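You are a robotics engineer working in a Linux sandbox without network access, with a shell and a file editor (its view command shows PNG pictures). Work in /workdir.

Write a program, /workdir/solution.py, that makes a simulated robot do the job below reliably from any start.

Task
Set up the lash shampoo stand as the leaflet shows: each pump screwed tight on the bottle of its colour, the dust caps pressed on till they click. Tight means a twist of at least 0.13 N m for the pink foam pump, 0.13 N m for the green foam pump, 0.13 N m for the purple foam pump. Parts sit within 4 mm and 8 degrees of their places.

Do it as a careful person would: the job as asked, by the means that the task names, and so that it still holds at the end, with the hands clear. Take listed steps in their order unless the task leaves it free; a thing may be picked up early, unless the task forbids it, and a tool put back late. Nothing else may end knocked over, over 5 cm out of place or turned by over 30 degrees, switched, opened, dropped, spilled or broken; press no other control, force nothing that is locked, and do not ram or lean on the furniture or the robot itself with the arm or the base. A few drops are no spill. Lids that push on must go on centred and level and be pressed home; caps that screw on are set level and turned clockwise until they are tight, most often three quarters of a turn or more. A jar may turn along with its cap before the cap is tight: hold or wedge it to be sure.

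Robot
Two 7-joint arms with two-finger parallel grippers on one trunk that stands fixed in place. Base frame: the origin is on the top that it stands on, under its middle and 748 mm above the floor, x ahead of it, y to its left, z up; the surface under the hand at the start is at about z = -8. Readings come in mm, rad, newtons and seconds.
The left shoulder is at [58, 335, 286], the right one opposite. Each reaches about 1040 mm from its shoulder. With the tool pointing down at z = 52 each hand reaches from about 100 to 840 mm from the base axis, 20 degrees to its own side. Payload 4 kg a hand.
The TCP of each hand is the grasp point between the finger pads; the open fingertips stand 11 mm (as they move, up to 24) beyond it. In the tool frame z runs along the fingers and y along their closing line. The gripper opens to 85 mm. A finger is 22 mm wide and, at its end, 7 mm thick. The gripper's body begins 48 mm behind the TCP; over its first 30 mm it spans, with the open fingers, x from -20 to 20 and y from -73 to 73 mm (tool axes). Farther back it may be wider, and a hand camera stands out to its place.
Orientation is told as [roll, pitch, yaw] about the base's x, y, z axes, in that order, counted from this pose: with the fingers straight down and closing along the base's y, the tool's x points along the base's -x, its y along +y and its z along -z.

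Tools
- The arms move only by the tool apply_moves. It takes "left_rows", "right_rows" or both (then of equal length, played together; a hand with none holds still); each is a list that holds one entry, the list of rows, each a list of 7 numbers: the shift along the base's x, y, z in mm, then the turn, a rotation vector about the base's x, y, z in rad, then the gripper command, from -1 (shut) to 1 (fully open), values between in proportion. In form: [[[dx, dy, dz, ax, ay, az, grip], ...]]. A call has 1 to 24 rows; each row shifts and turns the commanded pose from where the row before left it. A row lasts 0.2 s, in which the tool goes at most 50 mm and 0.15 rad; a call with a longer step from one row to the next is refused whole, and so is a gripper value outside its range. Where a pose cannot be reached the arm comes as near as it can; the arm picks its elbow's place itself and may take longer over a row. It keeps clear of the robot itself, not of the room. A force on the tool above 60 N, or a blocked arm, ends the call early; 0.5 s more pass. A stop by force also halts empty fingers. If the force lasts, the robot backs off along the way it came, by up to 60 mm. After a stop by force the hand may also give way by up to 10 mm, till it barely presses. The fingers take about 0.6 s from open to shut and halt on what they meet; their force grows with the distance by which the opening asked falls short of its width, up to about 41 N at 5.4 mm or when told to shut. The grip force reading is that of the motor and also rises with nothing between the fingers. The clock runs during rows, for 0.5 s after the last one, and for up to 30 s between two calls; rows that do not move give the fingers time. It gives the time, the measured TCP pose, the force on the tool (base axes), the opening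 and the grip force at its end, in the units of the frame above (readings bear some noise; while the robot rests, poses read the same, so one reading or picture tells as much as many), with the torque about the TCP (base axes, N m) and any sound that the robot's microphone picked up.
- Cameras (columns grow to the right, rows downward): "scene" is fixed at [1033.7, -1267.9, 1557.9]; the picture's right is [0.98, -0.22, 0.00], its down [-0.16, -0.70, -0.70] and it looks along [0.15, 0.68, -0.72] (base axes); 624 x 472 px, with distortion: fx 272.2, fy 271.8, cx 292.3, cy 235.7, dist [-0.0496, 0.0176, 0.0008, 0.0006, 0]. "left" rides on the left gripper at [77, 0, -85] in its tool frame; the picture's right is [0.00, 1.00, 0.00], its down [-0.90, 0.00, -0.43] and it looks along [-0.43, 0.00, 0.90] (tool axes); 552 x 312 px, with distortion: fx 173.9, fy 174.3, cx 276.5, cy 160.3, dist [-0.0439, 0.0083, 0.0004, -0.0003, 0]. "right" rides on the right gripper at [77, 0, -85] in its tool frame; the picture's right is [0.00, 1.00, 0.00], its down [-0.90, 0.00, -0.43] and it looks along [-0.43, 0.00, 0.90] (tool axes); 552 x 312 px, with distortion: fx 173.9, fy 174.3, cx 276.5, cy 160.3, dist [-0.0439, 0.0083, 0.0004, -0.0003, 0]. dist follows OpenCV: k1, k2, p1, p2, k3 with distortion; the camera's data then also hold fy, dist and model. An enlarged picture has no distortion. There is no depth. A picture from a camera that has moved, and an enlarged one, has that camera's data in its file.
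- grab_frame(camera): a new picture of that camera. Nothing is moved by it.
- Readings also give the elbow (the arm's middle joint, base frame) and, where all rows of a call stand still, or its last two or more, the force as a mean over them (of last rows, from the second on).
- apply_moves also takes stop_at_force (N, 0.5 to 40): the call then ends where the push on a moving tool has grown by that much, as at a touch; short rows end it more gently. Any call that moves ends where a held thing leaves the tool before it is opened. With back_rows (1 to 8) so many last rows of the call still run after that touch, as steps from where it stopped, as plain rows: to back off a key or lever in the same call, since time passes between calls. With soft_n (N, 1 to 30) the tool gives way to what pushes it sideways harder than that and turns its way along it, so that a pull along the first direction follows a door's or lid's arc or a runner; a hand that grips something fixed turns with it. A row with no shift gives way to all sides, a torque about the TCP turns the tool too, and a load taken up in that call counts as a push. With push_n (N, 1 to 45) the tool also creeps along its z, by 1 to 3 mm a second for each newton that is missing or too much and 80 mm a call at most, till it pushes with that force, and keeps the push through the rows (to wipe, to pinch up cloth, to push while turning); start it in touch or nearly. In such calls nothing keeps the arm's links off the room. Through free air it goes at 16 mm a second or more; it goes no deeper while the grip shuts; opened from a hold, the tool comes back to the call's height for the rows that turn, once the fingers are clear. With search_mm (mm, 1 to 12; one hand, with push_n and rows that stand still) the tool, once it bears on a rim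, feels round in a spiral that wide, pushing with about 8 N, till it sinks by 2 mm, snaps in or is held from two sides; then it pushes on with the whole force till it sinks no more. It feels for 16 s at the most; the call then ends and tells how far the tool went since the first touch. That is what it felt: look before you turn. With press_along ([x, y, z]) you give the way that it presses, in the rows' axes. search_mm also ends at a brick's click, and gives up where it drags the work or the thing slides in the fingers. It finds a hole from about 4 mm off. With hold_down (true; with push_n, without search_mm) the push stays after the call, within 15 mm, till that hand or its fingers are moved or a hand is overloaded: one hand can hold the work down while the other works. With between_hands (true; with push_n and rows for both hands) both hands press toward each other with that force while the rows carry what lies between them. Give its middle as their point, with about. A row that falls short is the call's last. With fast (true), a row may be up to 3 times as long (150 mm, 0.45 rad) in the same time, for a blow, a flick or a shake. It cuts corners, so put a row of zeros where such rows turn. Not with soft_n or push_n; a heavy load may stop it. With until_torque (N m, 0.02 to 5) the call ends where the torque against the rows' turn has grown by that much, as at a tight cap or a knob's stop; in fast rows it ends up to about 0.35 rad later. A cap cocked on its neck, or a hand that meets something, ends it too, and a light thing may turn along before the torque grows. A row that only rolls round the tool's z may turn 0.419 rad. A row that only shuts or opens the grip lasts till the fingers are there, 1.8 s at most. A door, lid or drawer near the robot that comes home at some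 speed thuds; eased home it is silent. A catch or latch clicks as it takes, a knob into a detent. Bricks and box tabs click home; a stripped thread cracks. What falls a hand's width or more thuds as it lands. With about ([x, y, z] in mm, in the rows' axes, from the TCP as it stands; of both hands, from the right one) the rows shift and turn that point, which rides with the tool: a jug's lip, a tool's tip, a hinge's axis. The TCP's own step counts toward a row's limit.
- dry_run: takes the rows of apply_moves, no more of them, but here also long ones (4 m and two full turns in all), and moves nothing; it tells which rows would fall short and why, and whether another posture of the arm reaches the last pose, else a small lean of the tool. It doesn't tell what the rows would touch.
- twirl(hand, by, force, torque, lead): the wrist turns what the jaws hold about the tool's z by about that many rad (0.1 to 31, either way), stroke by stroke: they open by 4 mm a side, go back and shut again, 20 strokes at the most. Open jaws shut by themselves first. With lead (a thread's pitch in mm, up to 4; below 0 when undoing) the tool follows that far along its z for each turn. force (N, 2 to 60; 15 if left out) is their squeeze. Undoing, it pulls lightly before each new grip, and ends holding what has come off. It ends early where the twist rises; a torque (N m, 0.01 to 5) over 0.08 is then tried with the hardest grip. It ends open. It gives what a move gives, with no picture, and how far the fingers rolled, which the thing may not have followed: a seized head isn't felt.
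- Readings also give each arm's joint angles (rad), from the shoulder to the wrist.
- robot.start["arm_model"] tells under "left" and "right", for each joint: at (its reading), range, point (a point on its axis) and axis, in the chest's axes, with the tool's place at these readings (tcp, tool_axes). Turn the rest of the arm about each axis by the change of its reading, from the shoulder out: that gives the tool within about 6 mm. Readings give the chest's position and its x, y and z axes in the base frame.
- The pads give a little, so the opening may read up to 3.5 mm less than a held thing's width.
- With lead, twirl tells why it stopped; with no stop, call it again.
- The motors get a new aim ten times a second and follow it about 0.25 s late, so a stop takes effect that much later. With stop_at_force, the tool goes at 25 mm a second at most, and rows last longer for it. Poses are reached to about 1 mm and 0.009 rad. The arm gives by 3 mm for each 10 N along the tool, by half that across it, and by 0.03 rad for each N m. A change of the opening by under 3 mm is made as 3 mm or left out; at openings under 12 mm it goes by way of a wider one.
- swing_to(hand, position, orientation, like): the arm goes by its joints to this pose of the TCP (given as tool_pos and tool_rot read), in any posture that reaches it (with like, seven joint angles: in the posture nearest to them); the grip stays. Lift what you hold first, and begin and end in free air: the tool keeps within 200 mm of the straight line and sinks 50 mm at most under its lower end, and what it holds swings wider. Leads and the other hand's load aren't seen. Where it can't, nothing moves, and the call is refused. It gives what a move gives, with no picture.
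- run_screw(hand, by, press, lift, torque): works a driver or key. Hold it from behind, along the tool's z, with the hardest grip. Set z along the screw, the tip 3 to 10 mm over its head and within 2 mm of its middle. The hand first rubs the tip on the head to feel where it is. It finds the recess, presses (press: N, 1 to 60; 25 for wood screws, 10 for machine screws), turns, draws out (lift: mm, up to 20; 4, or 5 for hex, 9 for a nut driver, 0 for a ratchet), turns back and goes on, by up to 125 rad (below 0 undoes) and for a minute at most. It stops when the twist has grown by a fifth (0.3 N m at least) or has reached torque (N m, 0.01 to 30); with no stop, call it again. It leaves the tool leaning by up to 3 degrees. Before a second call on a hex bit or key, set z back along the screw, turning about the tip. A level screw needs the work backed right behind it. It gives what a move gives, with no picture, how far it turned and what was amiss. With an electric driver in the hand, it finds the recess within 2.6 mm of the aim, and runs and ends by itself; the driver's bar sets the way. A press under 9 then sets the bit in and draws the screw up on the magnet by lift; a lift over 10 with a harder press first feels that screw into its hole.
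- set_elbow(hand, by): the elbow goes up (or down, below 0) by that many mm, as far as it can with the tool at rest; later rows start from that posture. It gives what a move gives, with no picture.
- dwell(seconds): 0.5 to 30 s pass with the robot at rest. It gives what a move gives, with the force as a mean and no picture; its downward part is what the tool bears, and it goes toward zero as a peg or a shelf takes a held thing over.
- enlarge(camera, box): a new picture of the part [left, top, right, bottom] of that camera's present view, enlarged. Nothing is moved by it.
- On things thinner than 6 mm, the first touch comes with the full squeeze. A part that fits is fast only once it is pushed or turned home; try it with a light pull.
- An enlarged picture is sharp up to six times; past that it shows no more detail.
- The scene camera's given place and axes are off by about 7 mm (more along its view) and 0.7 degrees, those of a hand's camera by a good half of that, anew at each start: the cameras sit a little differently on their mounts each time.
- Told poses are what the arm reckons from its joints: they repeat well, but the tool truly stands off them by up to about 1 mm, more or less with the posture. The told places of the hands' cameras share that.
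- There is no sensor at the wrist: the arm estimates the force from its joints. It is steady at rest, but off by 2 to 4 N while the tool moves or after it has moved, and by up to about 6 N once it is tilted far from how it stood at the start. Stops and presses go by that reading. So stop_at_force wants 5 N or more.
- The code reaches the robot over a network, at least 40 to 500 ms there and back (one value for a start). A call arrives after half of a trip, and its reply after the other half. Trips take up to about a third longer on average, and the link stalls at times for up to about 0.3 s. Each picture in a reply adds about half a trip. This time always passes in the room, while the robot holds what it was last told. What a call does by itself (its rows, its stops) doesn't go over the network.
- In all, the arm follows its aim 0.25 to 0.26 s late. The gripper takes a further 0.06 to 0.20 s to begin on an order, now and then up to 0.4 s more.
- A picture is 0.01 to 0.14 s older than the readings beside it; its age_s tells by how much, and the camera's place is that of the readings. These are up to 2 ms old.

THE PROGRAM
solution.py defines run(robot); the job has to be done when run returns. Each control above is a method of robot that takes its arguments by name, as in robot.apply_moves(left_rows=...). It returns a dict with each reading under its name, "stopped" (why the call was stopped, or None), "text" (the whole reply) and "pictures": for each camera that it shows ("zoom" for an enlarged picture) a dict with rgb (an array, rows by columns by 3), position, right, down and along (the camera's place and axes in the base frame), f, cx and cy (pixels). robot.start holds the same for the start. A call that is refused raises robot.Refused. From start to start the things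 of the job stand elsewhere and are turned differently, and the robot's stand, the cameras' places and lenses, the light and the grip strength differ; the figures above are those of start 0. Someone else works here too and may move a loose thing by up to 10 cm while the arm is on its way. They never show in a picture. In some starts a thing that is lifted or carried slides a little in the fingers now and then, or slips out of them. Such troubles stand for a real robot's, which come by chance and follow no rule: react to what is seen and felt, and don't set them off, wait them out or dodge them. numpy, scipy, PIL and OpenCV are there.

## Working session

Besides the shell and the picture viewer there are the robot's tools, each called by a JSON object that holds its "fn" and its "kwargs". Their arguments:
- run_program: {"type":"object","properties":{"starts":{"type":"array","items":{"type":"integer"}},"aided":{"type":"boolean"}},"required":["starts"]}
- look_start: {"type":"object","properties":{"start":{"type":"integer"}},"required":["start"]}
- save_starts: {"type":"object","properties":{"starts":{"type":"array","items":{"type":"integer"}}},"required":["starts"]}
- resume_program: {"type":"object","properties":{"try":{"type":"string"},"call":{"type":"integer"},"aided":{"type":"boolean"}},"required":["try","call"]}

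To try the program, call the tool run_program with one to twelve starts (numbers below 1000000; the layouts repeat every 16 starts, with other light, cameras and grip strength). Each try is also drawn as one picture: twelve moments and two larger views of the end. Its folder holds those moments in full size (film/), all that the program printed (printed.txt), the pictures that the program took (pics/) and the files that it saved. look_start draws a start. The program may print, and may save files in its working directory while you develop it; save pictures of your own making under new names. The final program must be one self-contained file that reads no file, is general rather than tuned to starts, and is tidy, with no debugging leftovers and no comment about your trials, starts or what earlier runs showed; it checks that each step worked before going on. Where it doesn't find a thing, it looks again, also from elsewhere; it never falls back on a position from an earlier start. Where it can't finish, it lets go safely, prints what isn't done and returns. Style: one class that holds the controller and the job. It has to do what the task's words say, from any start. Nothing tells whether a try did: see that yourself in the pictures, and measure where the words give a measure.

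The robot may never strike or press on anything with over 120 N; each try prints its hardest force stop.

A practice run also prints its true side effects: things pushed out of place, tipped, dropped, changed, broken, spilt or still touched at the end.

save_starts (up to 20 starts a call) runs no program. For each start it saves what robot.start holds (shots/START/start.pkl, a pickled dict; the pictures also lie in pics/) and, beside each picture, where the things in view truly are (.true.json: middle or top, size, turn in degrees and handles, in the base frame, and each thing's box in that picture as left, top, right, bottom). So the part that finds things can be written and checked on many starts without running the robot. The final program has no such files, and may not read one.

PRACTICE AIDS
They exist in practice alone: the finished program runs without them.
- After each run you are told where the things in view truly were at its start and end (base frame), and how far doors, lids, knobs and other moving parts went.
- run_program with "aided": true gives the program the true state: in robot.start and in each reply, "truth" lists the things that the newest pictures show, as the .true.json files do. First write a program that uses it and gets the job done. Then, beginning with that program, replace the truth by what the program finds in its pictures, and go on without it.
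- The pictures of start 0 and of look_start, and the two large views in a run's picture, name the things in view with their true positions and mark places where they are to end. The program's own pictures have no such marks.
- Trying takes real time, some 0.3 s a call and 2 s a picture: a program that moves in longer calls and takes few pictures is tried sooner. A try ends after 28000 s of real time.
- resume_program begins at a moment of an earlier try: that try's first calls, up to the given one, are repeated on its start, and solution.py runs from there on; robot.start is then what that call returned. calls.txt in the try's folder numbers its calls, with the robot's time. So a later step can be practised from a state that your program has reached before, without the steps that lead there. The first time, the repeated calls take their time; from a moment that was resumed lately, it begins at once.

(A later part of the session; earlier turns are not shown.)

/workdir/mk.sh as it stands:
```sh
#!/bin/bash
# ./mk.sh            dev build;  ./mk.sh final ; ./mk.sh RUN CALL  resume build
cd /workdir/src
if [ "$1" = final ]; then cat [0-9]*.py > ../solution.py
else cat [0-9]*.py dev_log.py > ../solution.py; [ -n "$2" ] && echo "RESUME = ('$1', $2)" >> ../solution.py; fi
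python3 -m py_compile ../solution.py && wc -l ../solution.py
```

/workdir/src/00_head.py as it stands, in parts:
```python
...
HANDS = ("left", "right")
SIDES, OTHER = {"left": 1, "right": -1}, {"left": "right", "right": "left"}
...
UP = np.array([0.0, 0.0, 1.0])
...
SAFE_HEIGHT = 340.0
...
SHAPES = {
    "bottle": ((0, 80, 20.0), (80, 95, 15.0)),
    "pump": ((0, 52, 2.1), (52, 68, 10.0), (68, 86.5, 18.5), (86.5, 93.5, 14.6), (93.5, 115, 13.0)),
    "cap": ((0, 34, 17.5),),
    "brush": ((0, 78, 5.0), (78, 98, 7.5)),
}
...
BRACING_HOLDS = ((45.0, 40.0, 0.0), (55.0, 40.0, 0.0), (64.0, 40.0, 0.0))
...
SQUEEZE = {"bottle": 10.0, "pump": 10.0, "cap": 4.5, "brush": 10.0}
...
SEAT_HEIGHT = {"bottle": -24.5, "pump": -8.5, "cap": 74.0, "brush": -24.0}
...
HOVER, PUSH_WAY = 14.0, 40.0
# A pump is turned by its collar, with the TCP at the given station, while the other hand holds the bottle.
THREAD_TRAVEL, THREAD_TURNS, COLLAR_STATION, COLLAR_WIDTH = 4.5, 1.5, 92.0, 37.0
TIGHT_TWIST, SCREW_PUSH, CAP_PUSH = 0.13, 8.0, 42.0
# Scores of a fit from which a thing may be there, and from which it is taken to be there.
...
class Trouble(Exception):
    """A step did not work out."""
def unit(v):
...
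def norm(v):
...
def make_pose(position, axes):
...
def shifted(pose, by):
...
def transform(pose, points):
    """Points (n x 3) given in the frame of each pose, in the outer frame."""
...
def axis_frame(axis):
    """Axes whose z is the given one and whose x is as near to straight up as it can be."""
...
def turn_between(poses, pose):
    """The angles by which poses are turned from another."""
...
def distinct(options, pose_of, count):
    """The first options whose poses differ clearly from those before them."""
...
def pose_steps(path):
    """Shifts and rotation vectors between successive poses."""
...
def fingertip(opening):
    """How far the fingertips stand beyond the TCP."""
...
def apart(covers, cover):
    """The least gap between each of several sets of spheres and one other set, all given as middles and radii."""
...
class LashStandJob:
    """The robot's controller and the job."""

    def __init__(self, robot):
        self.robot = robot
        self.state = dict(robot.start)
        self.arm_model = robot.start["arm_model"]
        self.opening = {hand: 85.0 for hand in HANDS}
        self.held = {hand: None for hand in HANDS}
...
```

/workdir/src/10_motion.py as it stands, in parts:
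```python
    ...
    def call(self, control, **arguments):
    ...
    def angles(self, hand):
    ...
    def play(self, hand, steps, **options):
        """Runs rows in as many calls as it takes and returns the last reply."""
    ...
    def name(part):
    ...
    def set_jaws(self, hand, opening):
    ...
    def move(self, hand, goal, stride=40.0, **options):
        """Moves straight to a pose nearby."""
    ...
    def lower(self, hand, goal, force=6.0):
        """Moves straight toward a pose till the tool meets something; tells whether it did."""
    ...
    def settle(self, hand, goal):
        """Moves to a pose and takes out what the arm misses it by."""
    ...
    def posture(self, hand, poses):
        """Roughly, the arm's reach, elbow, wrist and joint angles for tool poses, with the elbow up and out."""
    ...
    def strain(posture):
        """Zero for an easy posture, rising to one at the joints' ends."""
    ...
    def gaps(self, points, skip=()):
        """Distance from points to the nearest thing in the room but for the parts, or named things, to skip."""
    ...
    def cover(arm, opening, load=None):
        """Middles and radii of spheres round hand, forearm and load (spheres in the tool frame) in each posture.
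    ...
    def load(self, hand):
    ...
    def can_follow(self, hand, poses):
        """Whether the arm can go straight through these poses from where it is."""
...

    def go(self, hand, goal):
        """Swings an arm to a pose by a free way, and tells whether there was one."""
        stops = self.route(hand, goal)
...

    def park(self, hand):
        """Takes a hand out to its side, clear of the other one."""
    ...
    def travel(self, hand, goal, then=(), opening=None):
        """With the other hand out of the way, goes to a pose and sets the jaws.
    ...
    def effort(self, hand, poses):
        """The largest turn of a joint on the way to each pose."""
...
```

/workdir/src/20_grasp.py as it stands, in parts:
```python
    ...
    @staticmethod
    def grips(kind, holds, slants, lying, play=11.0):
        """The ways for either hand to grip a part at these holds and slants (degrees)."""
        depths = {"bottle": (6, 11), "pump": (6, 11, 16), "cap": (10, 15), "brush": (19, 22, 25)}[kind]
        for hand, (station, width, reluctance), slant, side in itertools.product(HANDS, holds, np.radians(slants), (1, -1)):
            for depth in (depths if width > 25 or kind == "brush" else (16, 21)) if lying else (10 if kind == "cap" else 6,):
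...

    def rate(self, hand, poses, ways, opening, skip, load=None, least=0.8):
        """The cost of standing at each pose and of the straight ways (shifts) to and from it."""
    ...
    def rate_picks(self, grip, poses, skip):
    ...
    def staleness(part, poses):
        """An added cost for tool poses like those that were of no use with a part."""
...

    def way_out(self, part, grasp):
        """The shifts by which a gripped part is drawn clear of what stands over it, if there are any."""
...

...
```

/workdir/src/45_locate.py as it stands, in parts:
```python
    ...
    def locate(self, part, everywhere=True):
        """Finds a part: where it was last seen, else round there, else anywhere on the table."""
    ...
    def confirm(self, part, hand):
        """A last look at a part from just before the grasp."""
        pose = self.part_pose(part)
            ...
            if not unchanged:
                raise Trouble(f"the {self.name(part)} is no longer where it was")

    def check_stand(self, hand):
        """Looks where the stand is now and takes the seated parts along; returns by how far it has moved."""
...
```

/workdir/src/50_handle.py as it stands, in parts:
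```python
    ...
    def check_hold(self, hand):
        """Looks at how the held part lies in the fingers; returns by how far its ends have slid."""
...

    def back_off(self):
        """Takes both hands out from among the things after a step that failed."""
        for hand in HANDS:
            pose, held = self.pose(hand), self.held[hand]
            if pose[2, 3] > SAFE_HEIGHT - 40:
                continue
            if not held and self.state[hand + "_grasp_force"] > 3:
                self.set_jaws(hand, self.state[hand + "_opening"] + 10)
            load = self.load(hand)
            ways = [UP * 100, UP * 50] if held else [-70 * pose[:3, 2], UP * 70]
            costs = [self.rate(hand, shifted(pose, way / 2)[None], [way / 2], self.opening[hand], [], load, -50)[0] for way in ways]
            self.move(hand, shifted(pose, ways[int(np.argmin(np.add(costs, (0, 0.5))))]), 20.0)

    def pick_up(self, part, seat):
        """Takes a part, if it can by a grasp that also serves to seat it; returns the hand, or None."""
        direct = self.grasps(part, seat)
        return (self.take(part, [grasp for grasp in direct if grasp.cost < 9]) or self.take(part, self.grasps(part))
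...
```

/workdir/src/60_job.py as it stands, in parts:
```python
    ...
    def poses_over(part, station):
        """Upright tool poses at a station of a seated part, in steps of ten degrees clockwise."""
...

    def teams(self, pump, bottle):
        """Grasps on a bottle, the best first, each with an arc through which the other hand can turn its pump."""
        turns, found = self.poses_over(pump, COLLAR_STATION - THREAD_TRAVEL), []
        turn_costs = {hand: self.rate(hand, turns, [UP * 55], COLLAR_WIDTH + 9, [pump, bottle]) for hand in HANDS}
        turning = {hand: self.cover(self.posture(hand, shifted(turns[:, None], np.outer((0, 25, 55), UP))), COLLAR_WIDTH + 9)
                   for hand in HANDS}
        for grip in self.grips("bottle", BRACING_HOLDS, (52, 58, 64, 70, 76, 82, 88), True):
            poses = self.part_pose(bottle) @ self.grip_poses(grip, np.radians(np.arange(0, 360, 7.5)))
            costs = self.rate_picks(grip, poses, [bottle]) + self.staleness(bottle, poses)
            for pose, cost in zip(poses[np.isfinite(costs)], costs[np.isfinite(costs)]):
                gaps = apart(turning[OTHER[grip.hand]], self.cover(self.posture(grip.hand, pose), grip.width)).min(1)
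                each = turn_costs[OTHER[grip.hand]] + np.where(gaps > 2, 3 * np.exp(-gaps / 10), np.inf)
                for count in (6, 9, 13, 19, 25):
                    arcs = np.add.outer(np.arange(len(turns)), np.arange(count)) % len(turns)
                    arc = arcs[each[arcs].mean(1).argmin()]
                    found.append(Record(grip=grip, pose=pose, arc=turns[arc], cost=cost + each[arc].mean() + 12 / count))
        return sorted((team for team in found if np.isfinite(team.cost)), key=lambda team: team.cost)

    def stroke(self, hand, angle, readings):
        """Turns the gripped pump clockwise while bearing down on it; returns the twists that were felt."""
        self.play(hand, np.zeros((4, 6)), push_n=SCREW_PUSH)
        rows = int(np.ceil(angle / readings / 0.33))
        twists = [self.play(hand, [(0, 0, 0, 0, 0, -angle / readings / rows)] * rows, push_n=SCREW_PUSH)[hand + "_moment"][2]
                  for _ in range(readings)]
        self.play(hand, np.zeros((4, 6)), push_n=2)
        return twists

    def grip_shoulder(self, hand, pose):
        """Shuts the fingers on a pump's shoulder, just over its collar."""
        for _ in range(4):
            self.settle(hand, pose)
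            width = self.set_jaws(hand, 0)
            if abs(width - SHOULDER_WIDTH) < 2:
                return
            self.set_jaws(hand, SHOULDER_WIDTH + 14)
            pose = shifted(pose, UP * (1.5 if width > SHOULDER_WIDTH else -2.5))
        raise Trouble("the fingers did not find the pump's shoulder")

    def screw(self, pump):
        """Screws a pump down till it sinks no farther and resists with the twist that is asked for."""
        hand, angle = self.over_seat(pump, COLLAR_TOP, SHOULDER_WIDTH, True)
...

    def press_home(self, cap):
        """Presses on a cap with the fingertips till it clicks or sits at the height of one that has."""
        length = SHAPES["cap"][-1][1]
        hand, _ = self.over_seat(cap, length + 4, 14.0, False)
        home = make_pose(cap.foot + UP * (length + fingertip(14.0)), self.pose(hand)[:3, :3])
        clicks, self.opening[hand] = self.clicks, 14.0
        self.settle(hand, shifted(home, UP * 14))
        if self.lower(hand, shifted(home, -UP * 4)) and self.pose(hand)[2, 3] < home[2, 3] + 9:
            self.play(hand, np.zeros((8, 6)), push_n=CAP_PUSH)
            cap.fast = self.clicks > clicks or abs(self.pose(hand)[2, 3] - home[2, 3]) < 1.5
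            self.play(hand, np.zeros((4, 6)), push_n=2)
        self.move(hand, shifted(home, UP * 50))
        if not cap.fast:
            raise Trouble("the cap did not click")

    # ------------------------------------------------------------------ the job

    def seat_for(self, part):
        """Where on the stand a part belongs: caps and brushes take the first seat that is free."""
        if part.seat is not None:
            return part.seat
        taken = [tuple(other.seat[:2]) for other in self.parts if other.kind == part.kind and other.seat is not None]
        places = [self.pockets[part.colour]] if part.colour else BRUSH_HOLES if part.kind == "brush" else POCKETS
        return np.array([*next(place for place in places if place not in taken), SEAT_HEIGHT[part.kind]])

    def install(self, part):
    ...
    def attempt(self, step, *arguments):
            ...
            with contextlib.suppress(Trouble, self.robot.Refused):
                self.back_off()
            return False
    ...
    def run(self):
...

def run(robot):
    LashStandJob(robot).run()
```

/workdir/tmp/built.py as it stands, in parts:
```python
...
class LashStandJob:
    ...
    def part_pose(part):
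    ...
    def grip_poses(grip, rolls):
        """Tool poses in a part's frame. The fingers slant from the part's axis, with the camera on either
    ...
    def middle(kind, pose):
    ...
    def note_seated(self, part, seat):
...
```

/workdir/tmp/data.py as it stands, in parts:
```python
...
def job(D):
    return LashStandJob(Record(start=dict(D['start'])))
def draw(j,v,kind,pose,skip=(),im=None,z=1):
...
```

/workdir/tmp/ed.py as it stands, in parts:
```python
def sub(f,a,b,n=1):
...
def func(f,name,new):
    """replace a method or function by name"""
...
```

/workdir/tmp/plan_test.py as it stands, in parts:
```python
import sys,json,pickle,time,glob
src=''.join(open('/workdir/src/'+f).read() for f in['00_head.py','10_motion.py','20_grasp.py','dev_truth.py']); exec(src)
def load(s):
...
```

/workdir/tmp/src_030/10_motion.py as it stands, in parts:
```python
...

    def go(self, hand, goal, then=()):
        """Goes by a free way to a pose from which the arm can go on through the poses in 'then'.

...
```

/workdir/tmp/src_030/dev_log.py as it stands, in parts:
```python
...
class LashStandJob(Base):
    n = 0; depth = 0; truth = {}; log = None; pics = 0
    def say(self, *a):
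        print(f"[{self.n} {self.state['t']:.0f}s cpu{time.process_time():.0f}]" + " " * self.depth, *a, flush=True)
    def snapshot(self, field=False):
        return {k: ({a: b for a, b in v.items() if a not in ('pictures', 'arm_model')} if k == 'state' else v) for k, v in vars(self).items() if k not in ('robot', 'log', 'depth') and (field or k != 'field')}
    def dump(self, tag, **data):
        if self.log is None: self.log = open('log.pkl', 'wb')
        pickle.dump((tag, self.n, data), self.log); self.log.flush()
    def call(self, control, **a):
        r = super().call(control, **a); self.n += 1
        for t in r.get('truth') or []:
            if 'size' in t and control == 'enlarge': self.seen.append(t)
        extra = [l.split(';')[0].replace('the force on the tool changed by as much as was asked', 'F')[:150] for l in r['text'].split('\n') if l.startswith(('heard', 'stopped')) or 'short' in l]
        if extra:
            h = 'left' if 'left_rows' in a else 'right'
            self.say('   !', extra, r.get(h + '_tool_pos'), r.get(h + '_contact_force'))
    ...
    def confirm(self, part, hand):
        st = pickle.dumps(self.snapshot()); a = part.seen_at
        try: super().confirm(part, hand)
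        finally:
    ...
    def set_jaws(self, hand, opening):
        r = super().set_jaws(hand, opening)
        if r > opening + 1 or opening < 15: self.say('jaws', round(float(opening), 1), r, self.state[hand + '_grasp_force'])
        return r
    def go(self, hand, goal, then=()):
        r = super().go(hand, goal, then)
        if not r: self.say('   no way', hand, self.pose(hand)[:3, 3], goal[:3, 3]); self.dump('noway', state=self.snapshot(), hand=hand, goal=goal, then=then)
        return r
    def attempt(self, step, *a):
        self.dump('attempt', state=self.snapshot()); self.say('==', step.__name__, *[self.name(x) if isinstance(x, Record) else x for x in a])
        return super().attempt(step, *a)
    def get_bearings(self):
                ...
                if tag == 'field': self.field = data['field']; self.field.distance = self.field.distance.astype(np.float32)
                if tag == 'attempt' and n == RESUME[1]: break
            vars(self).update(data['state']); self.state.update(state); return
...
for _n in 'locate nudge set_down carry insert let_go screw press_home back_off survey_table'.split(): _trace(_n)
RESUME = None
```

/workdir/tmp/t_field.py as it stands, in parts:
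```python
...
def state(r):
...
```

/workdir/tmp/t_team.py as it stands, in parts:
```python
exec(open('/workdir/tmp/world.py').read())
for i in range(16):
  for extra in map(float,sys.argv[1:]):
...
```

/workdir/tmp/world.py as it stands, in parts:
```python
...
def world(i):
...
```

```bash
cd /workdir; cat > tmp/t_team2.py <<'E'
exec(open('/workdir/tmp/world.py').read())
# which approach azimuths are geometrically free, and which are reachable
def variants(j,hand,poses):
    global ELBOW_OUT
    out={}
    for e in (0.45,-0.3,1.3):
        ELBOW_OUT=e; a=j.posture(hand,poses); out[e,0]=a
        b=Record(**vars(a)); b.angles=a.angles.copy(); b.angles[...,[4,6]]=(a.angles[...,[4,6]])%(2*np.pi)-np.pi; out[e,1]=b
    ELBOW_OUT=0.45; return out
rolls=np.radians(np.arange(0,360,10.))
for i in map(int,sys.argv[1:]):
    j=world(i)
    for p in j.parts[:6]: j.note_seated(p,j.seat_for(p))
    for b,p in zip(j.parts[:3],j.parts[3:6]):
        free=np.zeros(36,bool); R={h:np.zeros(36,int) for h in HANDS}
        for st,(sl,side),d in itertools.product((45,55,64),((45,-1),(52,-1),(58,-1),(64,1),(70,1),(78,1),(88,1)),(11,17)):
            g=Record(station=st,slant=np.radians(sl),side=side,depth=d); P=j.part_pose(b)@j.grip_poses(g,rolls)
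            for h in HANDS:
                for (e,f),a in variants(j,h,P).items():
                    pts,r=j.cover(a,49); G=j.gaps(pts,[b])-r; free|=G[:,:-5].min(1)>1
                    ok=(G.min(1)>1)&(j.strain(a)<1); R[h]=np.maximum(R[h],ok*(3 if (e,f)==(0.45,0) else 2 if e==0.45 else 1))
        print(i,''.join('o' if f else '.' for f in free),*[h[0]+' '+''.join('.efB'[v] for v in R[h]) for h in HANDS])
E
python3 tmp/t_team2.py 0 3 4 5 6 7 8 15
```

```text
0 .oooooooooo.....ooooooo............. l ..BBBBBBBBB.....BBBBBBB............. r ........eBB.....BBBBBB..............
0 .oooo..............oooo............. l ..BBB..............BBBB............. r ...................fBf..............
0 ooooo..............ooooooooooooooooo l ...BB..............BBBBBB........... r B...................BffBBBBBBBBBBBBB
3 oooo....oo.......................ooo l BBBB....BB.......................... r .................................BB.
3 o................o...............ooo l .................B.................. r .................B...............BBB
3 o...............oooooooooooooooooooo l ................BBBBBBBBBBB......... r ................BBBB....BBBBBBBBBBBB
4 ooooooooooooooooo...............oooo l ..BBBBBBBBBBBBfff................... r ..............BBB...................
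4 ...............oo...............oooo l ...............fB................... r ...............BB...................
4 ................oooooooooooooooooooo l ................BBBBBBBBBBBBe....... r ................BBBBBBffBBBBBBBBBBB.
5 ooooooooooooooooooo...............oo l ....BBBBBBBBfBBffBB................. r ...............BBBB.................
5 oo...............oo...............oo l .................BB................. r .................BB.................
5 oo...............ooooooooooooooooooo l .................BBBBBBBBBB......... r .................BBBBBBfBBBBBBBB....
6 ....oooo............oooo............ l ....BBBB............BBBB............ r ....................BBBf............
6 ...oooo...............ooo........... l ...BBBB...............BBB........... r ......................ffB...........
6 ooooooo...............oooooooooooooo l ..BBBBB...............BBBBB......... r ......................fBBBBBBBBBBBBB
7 ooooooooooooo..............ooooooooo l ........BBBBB..............BBB...... r ...........................B........
7 .........oooo..............oooo..... l .........BBBB..............BBB...... r ...........................BB.......
7 .........oooooooooooooooooooooo..... l .........BBBBBBBf..BBBBBBBBBBBe..... r ..................BBBBBBffBBBB......
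8 oooo..............oooooooooooooooooo l BBBB..............fBBBBBBBBe........ r BBB...............BB....BBBBBBBBBBBB
8 oooo...............ooo.............. l .BBB...............BBB.............. r .B.................BB...............
8 ooooooooo..........ooo.............. l .BBBBBBBB..........BBf.............. r ...................BBf..............
15 ooooooo..............ooooooooooooooo l .....................BBBBBB......... r .....................BBfBBBBB.......
15 ...oooo..............ooo............ l .....................BBB............ r .....................BBf............
15 ...ooooooooooooooooooooo............ l ....BBBBBBBBBBBfffBBBBBB............ r .................BBBBBBf............
```

```bash
cd /workdir; python3 - <<'E'
exec(open('tmp/ed.py').read())
sub('20_grasp.py','"bottle": (6, 11)','"bottle": (6, 11, 16)')
sub('60_job.py','for count in (6, 9, 13, 19, 25)','for count in (4, 6, 9, 13, 19, 25)')
sub('60_job.py','(52, 58, 64, 70, 76, 82, 88), True)','(46, 52, 58, 64, 70, 76, 82, 88), True, 9.0)')
E
python3 tmp/t_team.py 0 > tmp/a.txt & sed 's/^for i in range(16)/COLLAR_STATION=108.5\nfor i in range(16)/' tmp/t_team.py > tmp/t_team3.py; sleep 2; python3 tmp/t_team3.py 0 ; wait; grep -c NONE tmp/a.txt; grep NONE tmp/a.txt
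```

```text
 0   0 | l st55 sl64 -1 d11 arc120 c3.9 n 632 | l st64 sl70 -1 d16 arc240 c5.3 n 249 | r st55 sl76 +1 d 6 arc 80 c3.4 n1541 4.3s
 1   0 | r st55 sl82 +1 d 6 arc120 c3.7 n1805 | r st45 sl58 -1 d16 arc 80 c5.4 n 156 | l st55 sl52 -1 d 6 arc 50 c5.6 n 214 2.9s
 2   0 | l st55 sl64 -1 d 6 arc120 c3.7 n 809 | r st55 sl82 +1 d16 arc240 c4.1 n 406 | r st55 sl82 +1 d 6 arc120 c3.6 n1863 3.3s
 3   0 | l st45 sl46 -1 d16 arc 30 c7.5 n  22 | r st45 sl52 -1 d16 arc 80 c7.7 n  15 | r st55 sl64 -1 d 6 arc 80 c3.6 n1742 4.6s
 4   0 | l st55 sl76 +1 d 6 arc 80 c4.8 n 749 | r st45 sl46 -1 d16 arc 50 c6.5 n   6 | r st55 sl76 +1 d 6 arc 80 c3.9 n1207 3.5s
 5   0 | r st55 sl52 -1 d 6 arc 50 c5.7 n  37 | r st45 sl46 -1 d16 arc 30 c7.5 n   5 | r st55 sl76 +1 d 6 arc 80 c3.7 n 888 3.2s
 6   0 | l st55 sl70 +1 d 6 arc 80 c5.5 n  91 | l st55 sl70 +1 d16 arc 50 c7.0 n  47 | r st55 sl82 +1 d 6 arc120 c3.3 n1973 4.6s
 7   0 | r st64 sl70 -1 d16 arc240 c8.4 n   9 | r st64 sl70 -1 d16 arc240 c4.8 n 123 | r st55 sl64 -1 d 6 arc120 c3.9 n 513 3.3s
 8   0 | r st55 sl76 +1 d 6 arc 80 c3.5 n1889 | l st55 sl64 -1 d11 arc120 c4.0 n 395 | l st55 sl58 -1 d 6 arc 80 c5.1 n 120 2.7s
 9   0 | r st55 sl76 +1 d 6 arc 80 c3.3 n2226 | l st55 sl64 -1 d16 arc120 c4.6 n 531 | l st55 sl58 -1 d 6 arc 80 c4.1 n 576 3.4s
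10   0 | r st55 sl64 -1 d11 arc120 c3.8 n1468 | r st55 sl82 +1 d 6 arc120 c3.6 n 519 | r st55 sl82 +1 d 6 arc120 c3.5 n 597 2.5s
11   0 | r st55 sl82 +1 d16 arc240 c4.6 n 371 | r st55 sl82 +1 d16 arc240 c3.9 n 373 | r st55 sl82 +1 d 6 arc120 c3.7 n1328 3.8s
12   0 | r st55 sl82 +1 d 6 arc120 c3.3 n2239 | l st55 sl64 -1 d11 arc120 c4.2 n 410 | l st55 sl64 -1 d11 arc120 c4.2 n 479 2.5s
13   0 | r st55 sl82 +1 d 6 arc120 c3.7 n1558 | r st55 sl64 -1 d11 arc120 c4.2 n 450 | l st55 sl64 -1 d 6 arc 80 c3.6 n1074 3.9s
14   0 | l st55 sl64 -1 d 6 arc120 c3.7 n 739 | l st55 sl64 -1 d11 arc120 c4.5 n 456 | r st55 sl82 +1 d 6 arc120 c3.3 n1968 3.7s
15   0 | r st55 sl76 +1 d 6 arc 80 c4.0 n 484 | r st45 sl52 -1 d16 arc 80 c7.5 n  17 | r st45 sl46 -1 d16 arc 50 c6.4 n  36 3.2s
5
 3   0 | l st45 sl52 -1 d 6 arc 30 c11.3 n   1 | NONE                                  | r st55 sl82 +1 d16 arc 80 c5.3 n 381 3.7s
 4   0 | l st45 sl76 +1 d 6 arc 80 c6.2 n 159 | NONE                                  | l st45 sl58 -1 d16 arc 80 c5.7 n 264 4.4s
 5   0 | r st45 sl52 -1 d 6 arc 30 c9.8 n   1 | NONE                                  | r st55 sl76 +1 d16 arc 80 c5.2 n 188 4.0s
 7   0 | NONE                                  | r st45 sl70 +1 d16 arc 30 c7.6 n  11 | r st45 sl64 -1 d16 arc 50 c7.1 n  40 4.2s
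15   0 | r st55 sl76 +1 d16 arc 50 c5.7 n  92 | NONE                                  | NONE                                  2.8s
```

```bash
cd /workdir; python3 - <<'E'
exec(open('tmp/ed.py').read())
F='10_motion.py'; H='00_head.py'; J='60_job.py'; K='50_handle.py'; D='dev_log.py'
sub(H,'''# A pump is turned by its collar, with the TCP at the given station, while the other hand holds the bottle.
THREAD_TRAVEL, THREAD_TURNS, COLLAR_STATION, COLLAR_WIDTH = 4.5, 1.5, 92.0, 37.0
TIGHT_TWIST, SCREW_PUSH, CAP_PUSH = 0.13, 8.0, 42.0''','''# A pump is turned by its shoulder while the fingertips bear on its collar and keep it level. The other hand
# holds the bottle; where it can't, a harder push jams the bottle in its pocket.
THREAD_TRAVEL, THREAD_TURNS, COLLAR_TOP, SHOULDER_WIDTH = 4.5, 1.5, 86.5, 29.2
TIGHT_TWIST, SCREW_PUSH, JAM_PUSH, CAP_PUSH = 0.13, 15.0, 45.0, 42.0''')
func(J,'teams','''
    def teams(self, pump, bottle):
        """Ways to turn a pump, the best first: a hand, its arc, and a grasp of the other hand on the bottle, if any."""
        turns, found = self.poses_over(pump, COLLAR_TOP + fingertip(SHOULDER_WIDTH) - THREAD_TRAVEL), []

        def add(hand, costs, grasp, extra):
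            for count in (4, 6, 9, 13, 19, 25):
                arcs = np.add.outer(np.arange(len(turns)), np.arange(count)) % len(turns)
                arc = arcs[costs[arcs].mean(1).argmin()]
                found.append(Record(hand=hand, arc=turns[arc], grasp=grasp, cost=extra + costs[arc].mean() + 12 / count))

        for hand in HANDS:
            costs = self.rate(hand, turns, [UP * 55], SHOULDER_WIDTH + 14, [pump, bottle])
            covers = self.cover(self.posture(hand, shifted(turns[:, None], np.outer((0, 25, 55), UP))), SHOULDER_WIDTH + 14)
            add(hand, costs, None, 20 - 4 * pump.failures)
            for grip in self.grips("bottle", BRACING_HOLDS, range(46, 89, 6), True, 9.0, [OTHER[hand]]):
                poses = self.part_pose(bottle) @ self.grip_poses(grip, np.radians(np.arange(0, 360, 7.5)))
                for pose, cost in zip(poses, self.rate_picks(grip, poses, [bottle]) + self.staleness(bottle, poses)):
                    if np.isfinite(cost):
                        gaps = apart(covers, self.cover(self.posture(grip.hand, pose), grip.width)).min(1)
                        add(hand, costs + np.where(gaps > 2, 3 * np.exp(-gaps / 15), np.inf), Record(grip=grip, pose=pose), cost)
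        return sorted((team for team in found if np.isfinite(team.cost)), key=lambda team: team.cost)

    def team_up(self, pump):
        """Has one hand hold a pump's bottle, if that can be done, and brings the other one over the pump."""
        bottle = next(part for part in self.parts if (part.kind, part.colour) == ("bottle", pump.colour))
        for team in distinct(self.teams(pump, bottle), lambda team: team.grasp.pose if team.grasp else team.arc[0], 8):
            if team.grasp is None:
                self.park(OTHER[team.hand])
            elif self.reach_for(team.grasp):
                self.close_on(bottle, team.grasp, self.confirm(pump, team.grasp.grip.hand))
            else:
                continue
            self.parked.discard(team.hand)
            team.arc = shifted(team.arc, (pump.foot - team.arc[0, :3, 3]) * (1, 1, 0))
            if self.go(team.hand, shifted(team.arc[0], UP * 55)) and self.can_follow(team.hand, [*team.arc[::3], team.arc[-1]]):
                return team
            break
        raise Trouble(f"no hand gets over the {self.name(pump)}")
''')
func(J,'stroke','''
    def roll(self, hand, angle, pace, **options):
        """Turns an upright hand clockwise by an angle."""
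        count = max(int(np.ceil(abs(angle) / pace)), 1)
        return self.play(hand, [(0, 0, 0, 0, 0, -angle / count)] * count, **options)

    def felt_twist(self, hand, **options):
        """The mean reading of the twist against a hand over a few small clockwise steps."""
        return np.mean([self.roll(hand, 0.05, 0.05, **options)[hand + "_moment"][2] for _ in range(7)][2:])
''')
func(J,'grip_shoulder','''
    def grip_shoulder(self, hand, pose):
        """Shuts the fingers on a pump's shoulder, just over its collar."""
        for _ in range(4):
            self.settle(hand, pose)
            width = self.set_jaws(hand, SHOULDER_WIDTH - 6)
            if -2.5 < width - SHOULDER_WIDTH < 2:
                return
            self.set_jaws(hand, SHOULDER_WIDTH + 14)
            pose = shifted(pose, UP * (1.5 if width > SHOULDER_WIDTH else -2.5))
        raise Trouble("the fingers did not find the pump's shoulder")
''')
func(J,'screw','''
    def tighten(self, team):
        """Turns a pump stroke by stroke till it resists; returns the twist that it then bears."""
        hand, start, stroke = team.hand, shifted(team.arc[0], UP * THREAD_TRAVEL), np.radians(10) * (len(team.arc) - 1)
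        push, enough = (SCREW_PUSH, 2 * TIGHT_TWIST) if team.grasp else (JAM_PUSH, 1.2 * TIGHT_TWIST)
        self.opening[hand] = SHOULDER_WIDTH + 14
        self.move(hand, shifted(start, UP * 32))
        self.lower(hand, shifted(start, UP * 2), 8.0)
        turns, twist, stalled = 0.0, 0.0, False
        while twist < enough and turns < 2 * THREAD_TURNS + stalled:
            idle = self.felt_twist(hand) if stalled else None
            self.grip_shoulder(hand, shifted(start, UP * 1.5))
            self.play(hand, np.zeros((3, 6)), push_n=push)
            if stalled:
                twist, stalled = self.felt_twist(hand, push_n=push) - idle, False
            else:
                stalled = bool(self.roll(hand, stroke, 0.2, push_n=push, until_torque=0.35)["stopped"]) or turns > THREAD_TURNS
            start[2, 3] = self.pose(hand)[2, 3]
            back = (pose_steps(np.array([self.pose(hand), start]))[0, 5] + 0.5) % (2 * np.pi) - 0.5
            turns += max(back, 0.3) / (2 * np.pi)
            self.play(hand, np.zeros((3, 6)), push_n=2)
            self.set_jaws(hand, SHOULDER_WIDTH + 14)
            if twist < enough:
                self.roll(hand, -back, 0.4)
        return twist

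    def screw(self, pump):
        """Screws a pump on, and checks its twist and how deep it sits."""
        twist = self.tighten(self.team_up(pump))
        self.back_off()
        if twist < TIGHT_TWIST:
            raise Trouble(f"the {self.name(pump)} did not come tight")
        seat = np.r_[pump.seat[:2], SEAT_HEIGHT["pump"] - THREAD_TRAVEL]
        self.note_seated(pump, seat + UP)
        self.locate(pump)
        if not self.is_on(pump, seat, 3.0):
            raise Trouble(f"the {self.name(pump)} is tight but not all the way down")
''')
func(J,'press_home','''
    def press_home(self, cap):
        """Presses on a cap with the fingertips till it clicks or sits at the height of one that has."""
        poses = self.poses_over(cap, SHAPES["cap"][-1][1] + fingertip(14.0))
        options = [Record(hand=hand, pose=pose, cost=cost + (hand in self.parked)) for hand in HANDS for pose, cost in
                   zip(poses, self.rate(hand, poses, [UP * 50], 25.0, [cap]) + 0.3 * self.effort(hand, poses)) if np.isfinite(cost)]
        for option in distinct(sorted(options, key=lambda option: option.cost), lambda option: option.pose, 8):
            hand, home = option.hand, option.pose
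            if self.travel(hand, shifted(home, UP * 50), [home], 85.0):
                break
        else:
            raise Trouble("no hand gets over the cap")
        if self.check_stand(hand) > 8:
            raise Trouble("the stand has moved")
        home = shifted(home, (cap.foot - home[:3, 3]) * (1, 1, 0))
        clicks, self.opening[hand] = self.clicks, 14.0
        self.settle(hand, shifted(home, UP * 14))
        if self.lower(hand, shifted(home, -UP * 4)) and self.pose(hand)[2, 3] < home[2, 3] + 9:
            self.play(hand, np.zeros((8, 6)), push_n=CAP_PUSH)
            cap.fast = self.clicks > clicks or abs(self.pose(hand)[2, 3] - home[2, 3]) < 1.5
            self.play(hand, np.zeros((4, 6)), push_n=2)
        self.move(hand, shifted(home, UP * 50))
        if not cap.fast:
            raise Trouble("the cap did not click")
''')
func(K,'take','''
    def reach_for(self, grasp, then=()):
        """Brings a hand to where it is a straight way from a grasp; tells whether it could."""
        return self.travel(grasp.grip.hand, shifted(grasp.pose, -60 * grasp.pose[:3, 2]), [grasp.pose, *then], grasp.grip.opening)

    def close_on(self, part, grasp, correction):
        """Goes on to a grasp, shifted by a correction, and shuts the fingers on the part; returns their opening."""
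        hand, goal = grasp.grip.hand, shifted(grasp.pose, correction)
        part.tried.append(goal)
        self.move(hand, shifted(goal, -30 * goal[:3, 2]))
        if self.lower(hand, goal, 8.0) and norm(self.pose(hand)[:3, 3] - goal[:3, 3]) > 4:
            raise Trouble(f"the fingers met something on their way to the {self.name(part)}")
        self.settle(hand, goal)
        opening = self.set_jaws(hand, grasp.grip.width - SQUEEZE[part.kind])
        if not -3.8 < opening - grasp.grip.width < 4.5:
            raise Trouble(f"the fingers did not close on the {self.name(part)}")
        return opening

    def take(self, part, grasps):
        """Picks a part up by the first grasp that the arm can get to; returns the hand, or None."""
        for grasp in distinct(grasps, lambda grasp: grasp.pose, 10):
            hand, way_out = grasp.grip.hand, self.way_out(part, grasp)
            if way_out and self.reach_for(grasp, shifted(grasp.pose, way_out)):
                break
        else:
            return None
        opening = self.close_on(part, grasp, self.confirm(part, hand))
        tool = self.pose(hand)
        in_hand = np.linalg.inv(tool) @ self.part_pose(part)
        axis = unit(in_hand[:3, 2] * (1, 0, 1))
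        held_point = (in_hand[:3, 3] + grasp.grip.station * in_hand[:3, 2]) * (1, 0, 1)
        self.held[hand] = Record(part=part, width=grasp.grip.width, opening=opening, tries=0,
                                 in_hand=make_pose(held_point - grasp.grip.station * axis, axis_frame(axis)))
        part.foot, part.seat = None, None
        for way in way_out:
            self.move(hand, shifted(tool, way), 20.0)
        self.check_hold(hand)
        return hand
''')
sub('45_locate.py','''"""A last look at a part from just before the grasp."""''','''"""A last look at a part from just before the grasp; returns the level shift by which it was off."""''')
sub('45_locate.py','''is no longer where it was")
''','''is no longer where it was")
        return (part.seen_at - self.middle(part.kind, pose)) * (1, 1, 0)
''')
sub('20_grasp.py','lying, play=11.0):\n        """The ways for either hand to grip','lying, play=11.0, hands=HANDS):\n        """The ways for the hands to grip')
sub('20_grasp.py','itertools.product(HANDS, holds','itertools.product(hands, holds')
func(K,'back_off','''
    def back_off(self):
        """Takes both hands out from among the things, the upper one first."""
        for hand in sorted(HANDS, key=lambda hand: -self.pose(hand)[2, 3]):
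            pose, held = self.pose(hand), self.held[hand]
            if pose[2, 3] < SAFE_HEIGHT - 40:
                if not held and self.state[hand + "_opening"] > self.opening[hand] + 2:
                    self.set_jaws(hand, self.state[hand + "_opening"] + 9)
                ways = [UP * 100, UP * 50] if held else [-65 * pose[:3, 2], UP * 65]
                costs = [self.rate(hand, shifted(pose, way / 2)[None], [way / 2], self.opening[hand], [], self.load(hand), -50)[0]
                         for way in ways]
                self.move(hand, shifted(pose, ways[int(np.argmin(np.add(costs, (0, 2))))]), 20.0)
            if not self.parked and not held and self.pose(OTHER[hand])[2, 3] < pose[2, 3] and self.fixed:
                with contextlib.suppress(Trouble):
                    self.park(hand)
''')
func(K,'is_on','''
    def is_on(self, part, seat, leeway=7.0):
        """Whether a part stands on a seat; if so, it is taken to go with the stand from now on."""
        def miss():
            return transform(np.linalg.inv(self.fixed["stand"]), [part.seen_at])[0] - self.middle(part.kind, make_pose(seat, np.eye(3)))

        part.seat = None
        if part.axis[2] > 0.99 and abs(miss()[2]) < leeway:
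            if 2 < norm(miss()[:2]) < 110:
                self.check_stand(min(HANDS, key=lambda hand: hand in self.parked))
            if norm(miss()[:2]) < 4.5:
                self.note_seated(part, seat)
        return part.seat is not None
''')
# dev wrapper
func(D,'say','''
    def say(self, *a):
        print(f"[{self.n} {self.state['t']:.0f}s cpu{time.process_time():.0f}]" + " " * self.depth, *a, flush=True)
    def __init__(self, robot):
        if RESUME:
            robot.start.setdefault('arm_model', pickle.load(open('/workdir/shots/0/start.pkl', 'rb'))['arm_model'])
        super().__init__(robot)
''') if False else None
s=open('src/dev_log.py').read()
s=s.replace('''    def snapshot(''','''    def __init__(self, robot):
        if RESUME: robot.start.setdefault('arm_model', pickle.load(open('/workdir/shots/0/start.pkl', 'rb'))['arm_model'])
        super().__init__(robot)
    def snapshot(''')
s=s.replace('''        r = super().call(control, **a); self.n += 1
''','''        self.n += 1
        try: r = super().call(control, **a)
        except self.robot.Refused as e:
            self.say('   REFUSED', control, np.array(a.get('position', 0)), np.array(a.get('like', 0)), str(e)[:300]); self.dump('refused', state=self.snapshot(), a=a); raise
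        if control == 'swing_to' and np.abs(self.angles(a['hand']) - a['like']).max() > 0.12: self.say('   posture off', np.round(self.angles(a['hand']) - a['like'], 2).tolist(), np.array(a['like']))
''')
s=s.replace("h = 'left' if 'left_rows' in a else 'right'","h = a.get('hand') or ('left' if 'left_rows' in a else 'right')")
a=s.index('    def stroke('); b=s.index('    def way_out(')
s=s[:a]+'''    def roll(self, hand, angle, pace, **k):
        p = self.pose(hand); r = super().roll(hand, angle, pace, **k); self.twists.append(r[hand + '_moment'][2])
        if 'until_torque' in k: self.say('stroke', hand, f'{turn_between(p, self.pose(hand)):.2f}/{angle:.2f}', self.pose(hand)[:3, 3], 'w', r[hand + '_opening'], r[hand + '_contact_force'], 'Mz', r[hand + '_moment'][2])
        return r
    twists = []
    def felt_twist(self, hand, **k):
        self.twists = []; r = super().felt_twist(hand, **k); self.say('twist', k, self.twists, f'{r:.2f}'); return r
    def team_up(self, pump):
        self.dump('team', state=self.snapshot()); t = super().team_up(pump); self.say('team', t.hand, len(t.arc), f'c{t.cost:.1f}', t.grasp and vars(t.grasp.grip)); return t
'''+s[b:]
s=s.replace('try: super().confirm(part, hand)','try: return super().confirm(part, hand)')
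s=s.replace('def go(self, hand, goal, then=()):\n        r = super().go(hand, goal, then)','def go(self, hand, goal):\n        r = super().go(hand, goal)').replace('goal=goal, then=then','goal=goal')
s=s.replace("if tag == 'attempt' and n == RESUME[1]: break","if 'state' in data and n == RESUME[1]: break")
s=s.replace("if r > opening + 1 or opening < 15:","if (r > opening + 1 or opening < 15) and abs(r - 29.2) > 0.7:")
s=s.replace('RESUME = None','''def run(robot):
    import resource, traceback, sys
    with open('log.txt', 'w') as f, contextlib.redirect_stdout(f):
        try: LashStandJob(robot).run()
        except Exception: traceback.print_exc(file=f); print('CRASH')
    L = open('log.txt').read().split('\\n')
    print(L[-2], 'setbacks', sum('Setback' in l for l in L), 'MB', resource.getrusage(resource.RUSAGE_SELF).ru_maxrss // 1024)
RESUME = None''')
open('src/dev_log.py','w').write(s)
E
./mk.sh 030_start50 330; cat tmp/t_bear.py | head -40
```

```text
1902 ../solution.py
exec(open('/workdir/tmp/data.py').read())
import cProfile,pstats
def err(j,F): return {k:(pose_steps(np.array([F[k],p]))[0][[0,1,2,5]]*(1,1,1,57.3)).round(1).tolist() for k,p in j.fixed.items()}
ims=[]
for r in RUNS2[int(sys.argv[1]):int(sys.argv[2])]:
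    D=load(r); j=job(D); tb,F,P=j.true_world(D['truth']); W=D['wide']; t=time.process_time(); print(r)
    j.move=lambda *a,**k:None; j.survey_table=lambda:(list(zip(W[::2],W[1::2])),D['close'])
    j.look_around=lambda h,*a,**k:[v for v in D['stand'] if v.hand==h]
    j.locate=lambda p,**k:print('  doubtful',j.name(p))
    if len(sys.argv)>3:
        cProfile.run('j.get_bearings()','/tmp/prof'); pstats.Stats('/tmp/prof').sort_stats('cumtime').print_stats(28)
    else: j.get_bearings()
    print('  ',err(j,F),[j.pockets[c][0] for c in COLOURS],'%.0fs'%(time.process_time()-t))
    print('  ',[None if p.foot is None else round(float(min(norm(q.centre-p.foot-p.axis*SHAPES[p.kind][-1][1]/2) for q in P if q.kind==p.kind and q.colour==p.colour)),1) for p in j.parts])
    for k in('move','survey_table','look_around','locate'): delattr(j,k)
    pickle.dump({k:v for k,v in vars(j).items()},open(f'/workdir/tmp/st_{r}.pkl','wb'))
```

```bash
cd /workdir; sed -i "s|    return LashStandJob(Record(start=dict(D\['start'\])))|    return LashStandJob(Record(start=dict(D['start'],pictures={},arm_model=ARM)))|" tmp/data.py; echo "ARM=pickle.load(open('/workdir/shots/0/start.pkl','rb'))['arm_model']" >> tmp/data.py
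python3 - <<'E'
s=open('/workdir/src/dev_log.py').read()
s=s.replace("        self.dump('attempt', state=self.snapshot());","        global LIMIT; LIMIT -= 1\n        if LIMIT < 0: raise StopIteration\n        self.dump('attempt', state=self.snapshot());").replace('RESUME = None','RESUME = None; LIMIT = 1000')
open('/workdir/src/dev_log.py','w').write(s)
E
./mk.sh 030_start50 330; echo "LIMIT = 2" >> solution.py
/usr/bin/time -f '%M kB' python3 tmp/t_bear.py 0 1 2>&1 | cut -c1-400
```

```text
1904 ../solution.py
bash: line 94: /usr/bin/time: No such file or directory
```

{"fn": "resume_program", "kwargs": {"try": "030_start50", "call": 330, "aided": true}}

```text
start 50: the program ran to its end; ended at 602 s after 111 calls; force stops 0; side effects: none; picture: runs/033_start50/film.png
truly, at the start (base frame, mm): foamer stand middle [495.0, -71.0, 10.0], turned -39.0 degrees; pink foamer bottle middle [345.0, -245.0, 47.0], turned -162.0 degrees; green foamer bottle middle [206.0, -334.0, 47.0], turned 145.0 degrees; purple foamer bottle middle [428.0, -294.0, 47.0], turned 52.0 degrees; cleansing brush middle [226.0, -291.0, 49.0], turned 45.0 degrees; cleansing brush middle [283.0, -234.0, 49.0], turned 45.0 degrees; pink foam pump middle [698.0, 315.0, 12.0], turned 93.0 degrees; clear dust cap middle [702.0, -31.0, 17.0], turned -81.0 degrees; green foam pump middle [605.0, 181.0, 18.0], turned -36.0 degrees; clear dust cap middle [754.0, 49.0, 17.0], turned 45.0 degrees; purple foam pump middle [619.0, 32.0, 18.0], turned 44.0 degrees; clear dust cap middle [833.0, 55.0, 17.0], turned 142.0 degrees; lash shampoo stand leaflet middle [298.0, 104.0, 126.0], turned 45.0 degrees; bottle tray middle [297.0, -305.0, 9.0], turned 45.0 degrees;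 pump tray middle [712.0, 92.0, 35.0], turned 45.0 degrees
truly, at the end (base frame, mm): foamer stand middle [495.0, -72.0, 10.0], turned -39.0 degrees; pink foamer bottle middle [449.0, -20.0, 49.0], turned -159.0 degrees; green foamer bottle middle [503.0, -62.0, 49.0], turned -169.0 degrees; purple foamer bottle middle [555.0, -105.0, 49.0], turned 58.0 degrees; cleansing brush middle [226.0, -291.0, 49.0], turned 45.0 degrees; cleansing brush middle [283.0, -234.0, 49.0], turned 45.0 degrees; pink foam pump middle [449.0, -20.0, 71.0], turned 136.0 degrees; clear dust cap middle [702.0, -31.0, 17.0], turned -81.0 degrees; green foam pump middle [605.0, 181.0, 18.0], turned -36.0 degrees; clear dust cap middle [754.0, 49.0, 17.0], turned 45.0 degrees; purple foam pump middle [619.0, 32.0, 18.0], turned 44.0 degrees; clear dust cap middle [833.0, 55.0, 17.0], turned 142.0 degrees; lash shampoo stand leaflet middle [298.0, 104.0, 126.0], turned 45.0 degrees; pump tray middle [712.0, 92.0, 35.0], turned 45.0 degrees; bottle tray middle [297.0, -305.0, 9.0], turned 45.0 degrees
truly, parts that move: blonde brow powder case lid turns from 0 (shut) to 105 (open) degrees: -0 at the start, -0 to -0 on the way, -0 at the end; rose blush compact lid turns from 0 (shut) to 105 (open) degrees: 17.2 at the start, 17.2 to 17.2 on the way, 17.2 at the end
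CRASH setbacks 0 MB 155
```

```bash
cd /workdir; cat runs/033*/log.txt | cut -c1-220
```

```text
[0 446s cpu0] == get_bearings
[330 446s cpu1] == install pink pump
[330 446s cpu1] locate pink pump
[335 456s cpu2]  recognise pink pump 4.0 [333, 335] True 0.30 col 1.00 [449.1 -20.1  86.3] moved [-0.4 -0.1 -2.3] err [-0.9 -0.1 -1.2] tilt 0/0 yaw -42.0
[335 456s cpu2] screw pink pump
[339 466s cpu5]  confirm 0.26 moved [-0.  -0.1  0.3] err [-0.8 -0.5 -1.7] tilt 0/0 yaw -42.0
[345 473s cpu5]  jaws 30.0 39.2 35.5
[347 478s cpu5]  team right 13 c3.7 {'hand': 'left', 'station': 55.0, 'width': 40.0, 'opening': 49.0, 'slant': np.float64(1.117010721276371), 'side': -1, 'depth': 6, 'cost': 0.48}
[355 491s cpu5]  stroke right 2.09/2.09 [450.  -19.1 127.9] w 29.5 [-1.9, -2.4, 15.5] Mz 0.11
[364 504s cpu5]  stroke right 2.09/2.09 [450.  -19.3 128.6] w 29.3 [-2.1, -3.5, 12.7] Mz -0.13
[371 513s cpu5]  jaws 23.2 27.6 21.0
[373 518s cpu5]  stroke right 2.09/2.09 [449.7 -19.2 129.3] w 27.6 [-4.2, -1.1, 13.4] Mz -0.04
[385 531s cpu5]  jaws 23.2 28.0 25.4
[387 537s cpu5]  stroke right 2.09/2.09 [450.1 -19.5 128.3] w 28.0 [-0.5, -2.4, 14.9] Mz 0.05
[401 554s cpu5]     ! ['stopped in row 7 (right hand): the torque grew by the amount asked'] [449.5, -19.9, 127.0] [1.7, -1.1, 1.8]
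[401 554s cpu5]  stroke right 1.10/2.09 [449.5 -19.9 127. ] w 29.3 [1.7, -1.1, 1.8] Mz -0.12
[411 564s cpu5]  twist {} [-0.03, -0.02, -0.02, 0.06, 0.05, 0.09, -0.06] 0.02
[415 568s cpu5]  jaws 23.2 26.5 16.7
[428 580s cpu5]  twist {'push_n': 15.0} [0.37, 0.51, 0.45, 0.47, 0.55, 0.67, 0.73] 0.57
[430 582s cpu5]  back_off
[435 592s cpu5]  locate pink pump
[441 602s cpu5]   recognise pink pump 4.0 [439, 441] True 0.28 col 1.00 [449.9 -20.5  82.5] moved [ 0.7 -0.1  0.5] err [ 0.9 -0.5  0. ] tilt 0/0 yaw 136.0
Traceback (most recent call last):
  File "solution.py", line 1760, in <genexpr>
    all(self.install_all(kind) for kind in ("bottle", "pump", "cap", "brush"))
        ~~~~~~~~~~~~~~~~^^^^^^
  File "solution.py", line 1748, in install_all
    part.failures += not self.attempt(self.install, part)
                         ~~~~~~~~~~~~^^^^^^^^^^^^^^^^^^^^
  File "solution.py", line 1874, in attempt
    if LIMIT < 0: raise StopIteration
                  ^^^^^^^^^^^^^^^^^^^
StopIteration

The above exception was the direct cause of the following exception:

Traceback (most recent call last):
  File "solution.py", line 1899, in run
    try: LashStandJob(robot).run()
         ~~~~~~~~~~~~~~~~~~~~~~~^^
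  File "solution.py", line 1760, in run
    all(self.install_all(kind) for kind in ("bottle", "pump", "cap", "brush"))
    ~~~^^^^^^^^^^^^^^^^^^^^^^^^^^^^^^^^^^^^^^^^^^^^^^^^^^^^^^^^^^^^^^^^^^^^^^^
RuntimeError: generator raised StopIteration
CRASH
```

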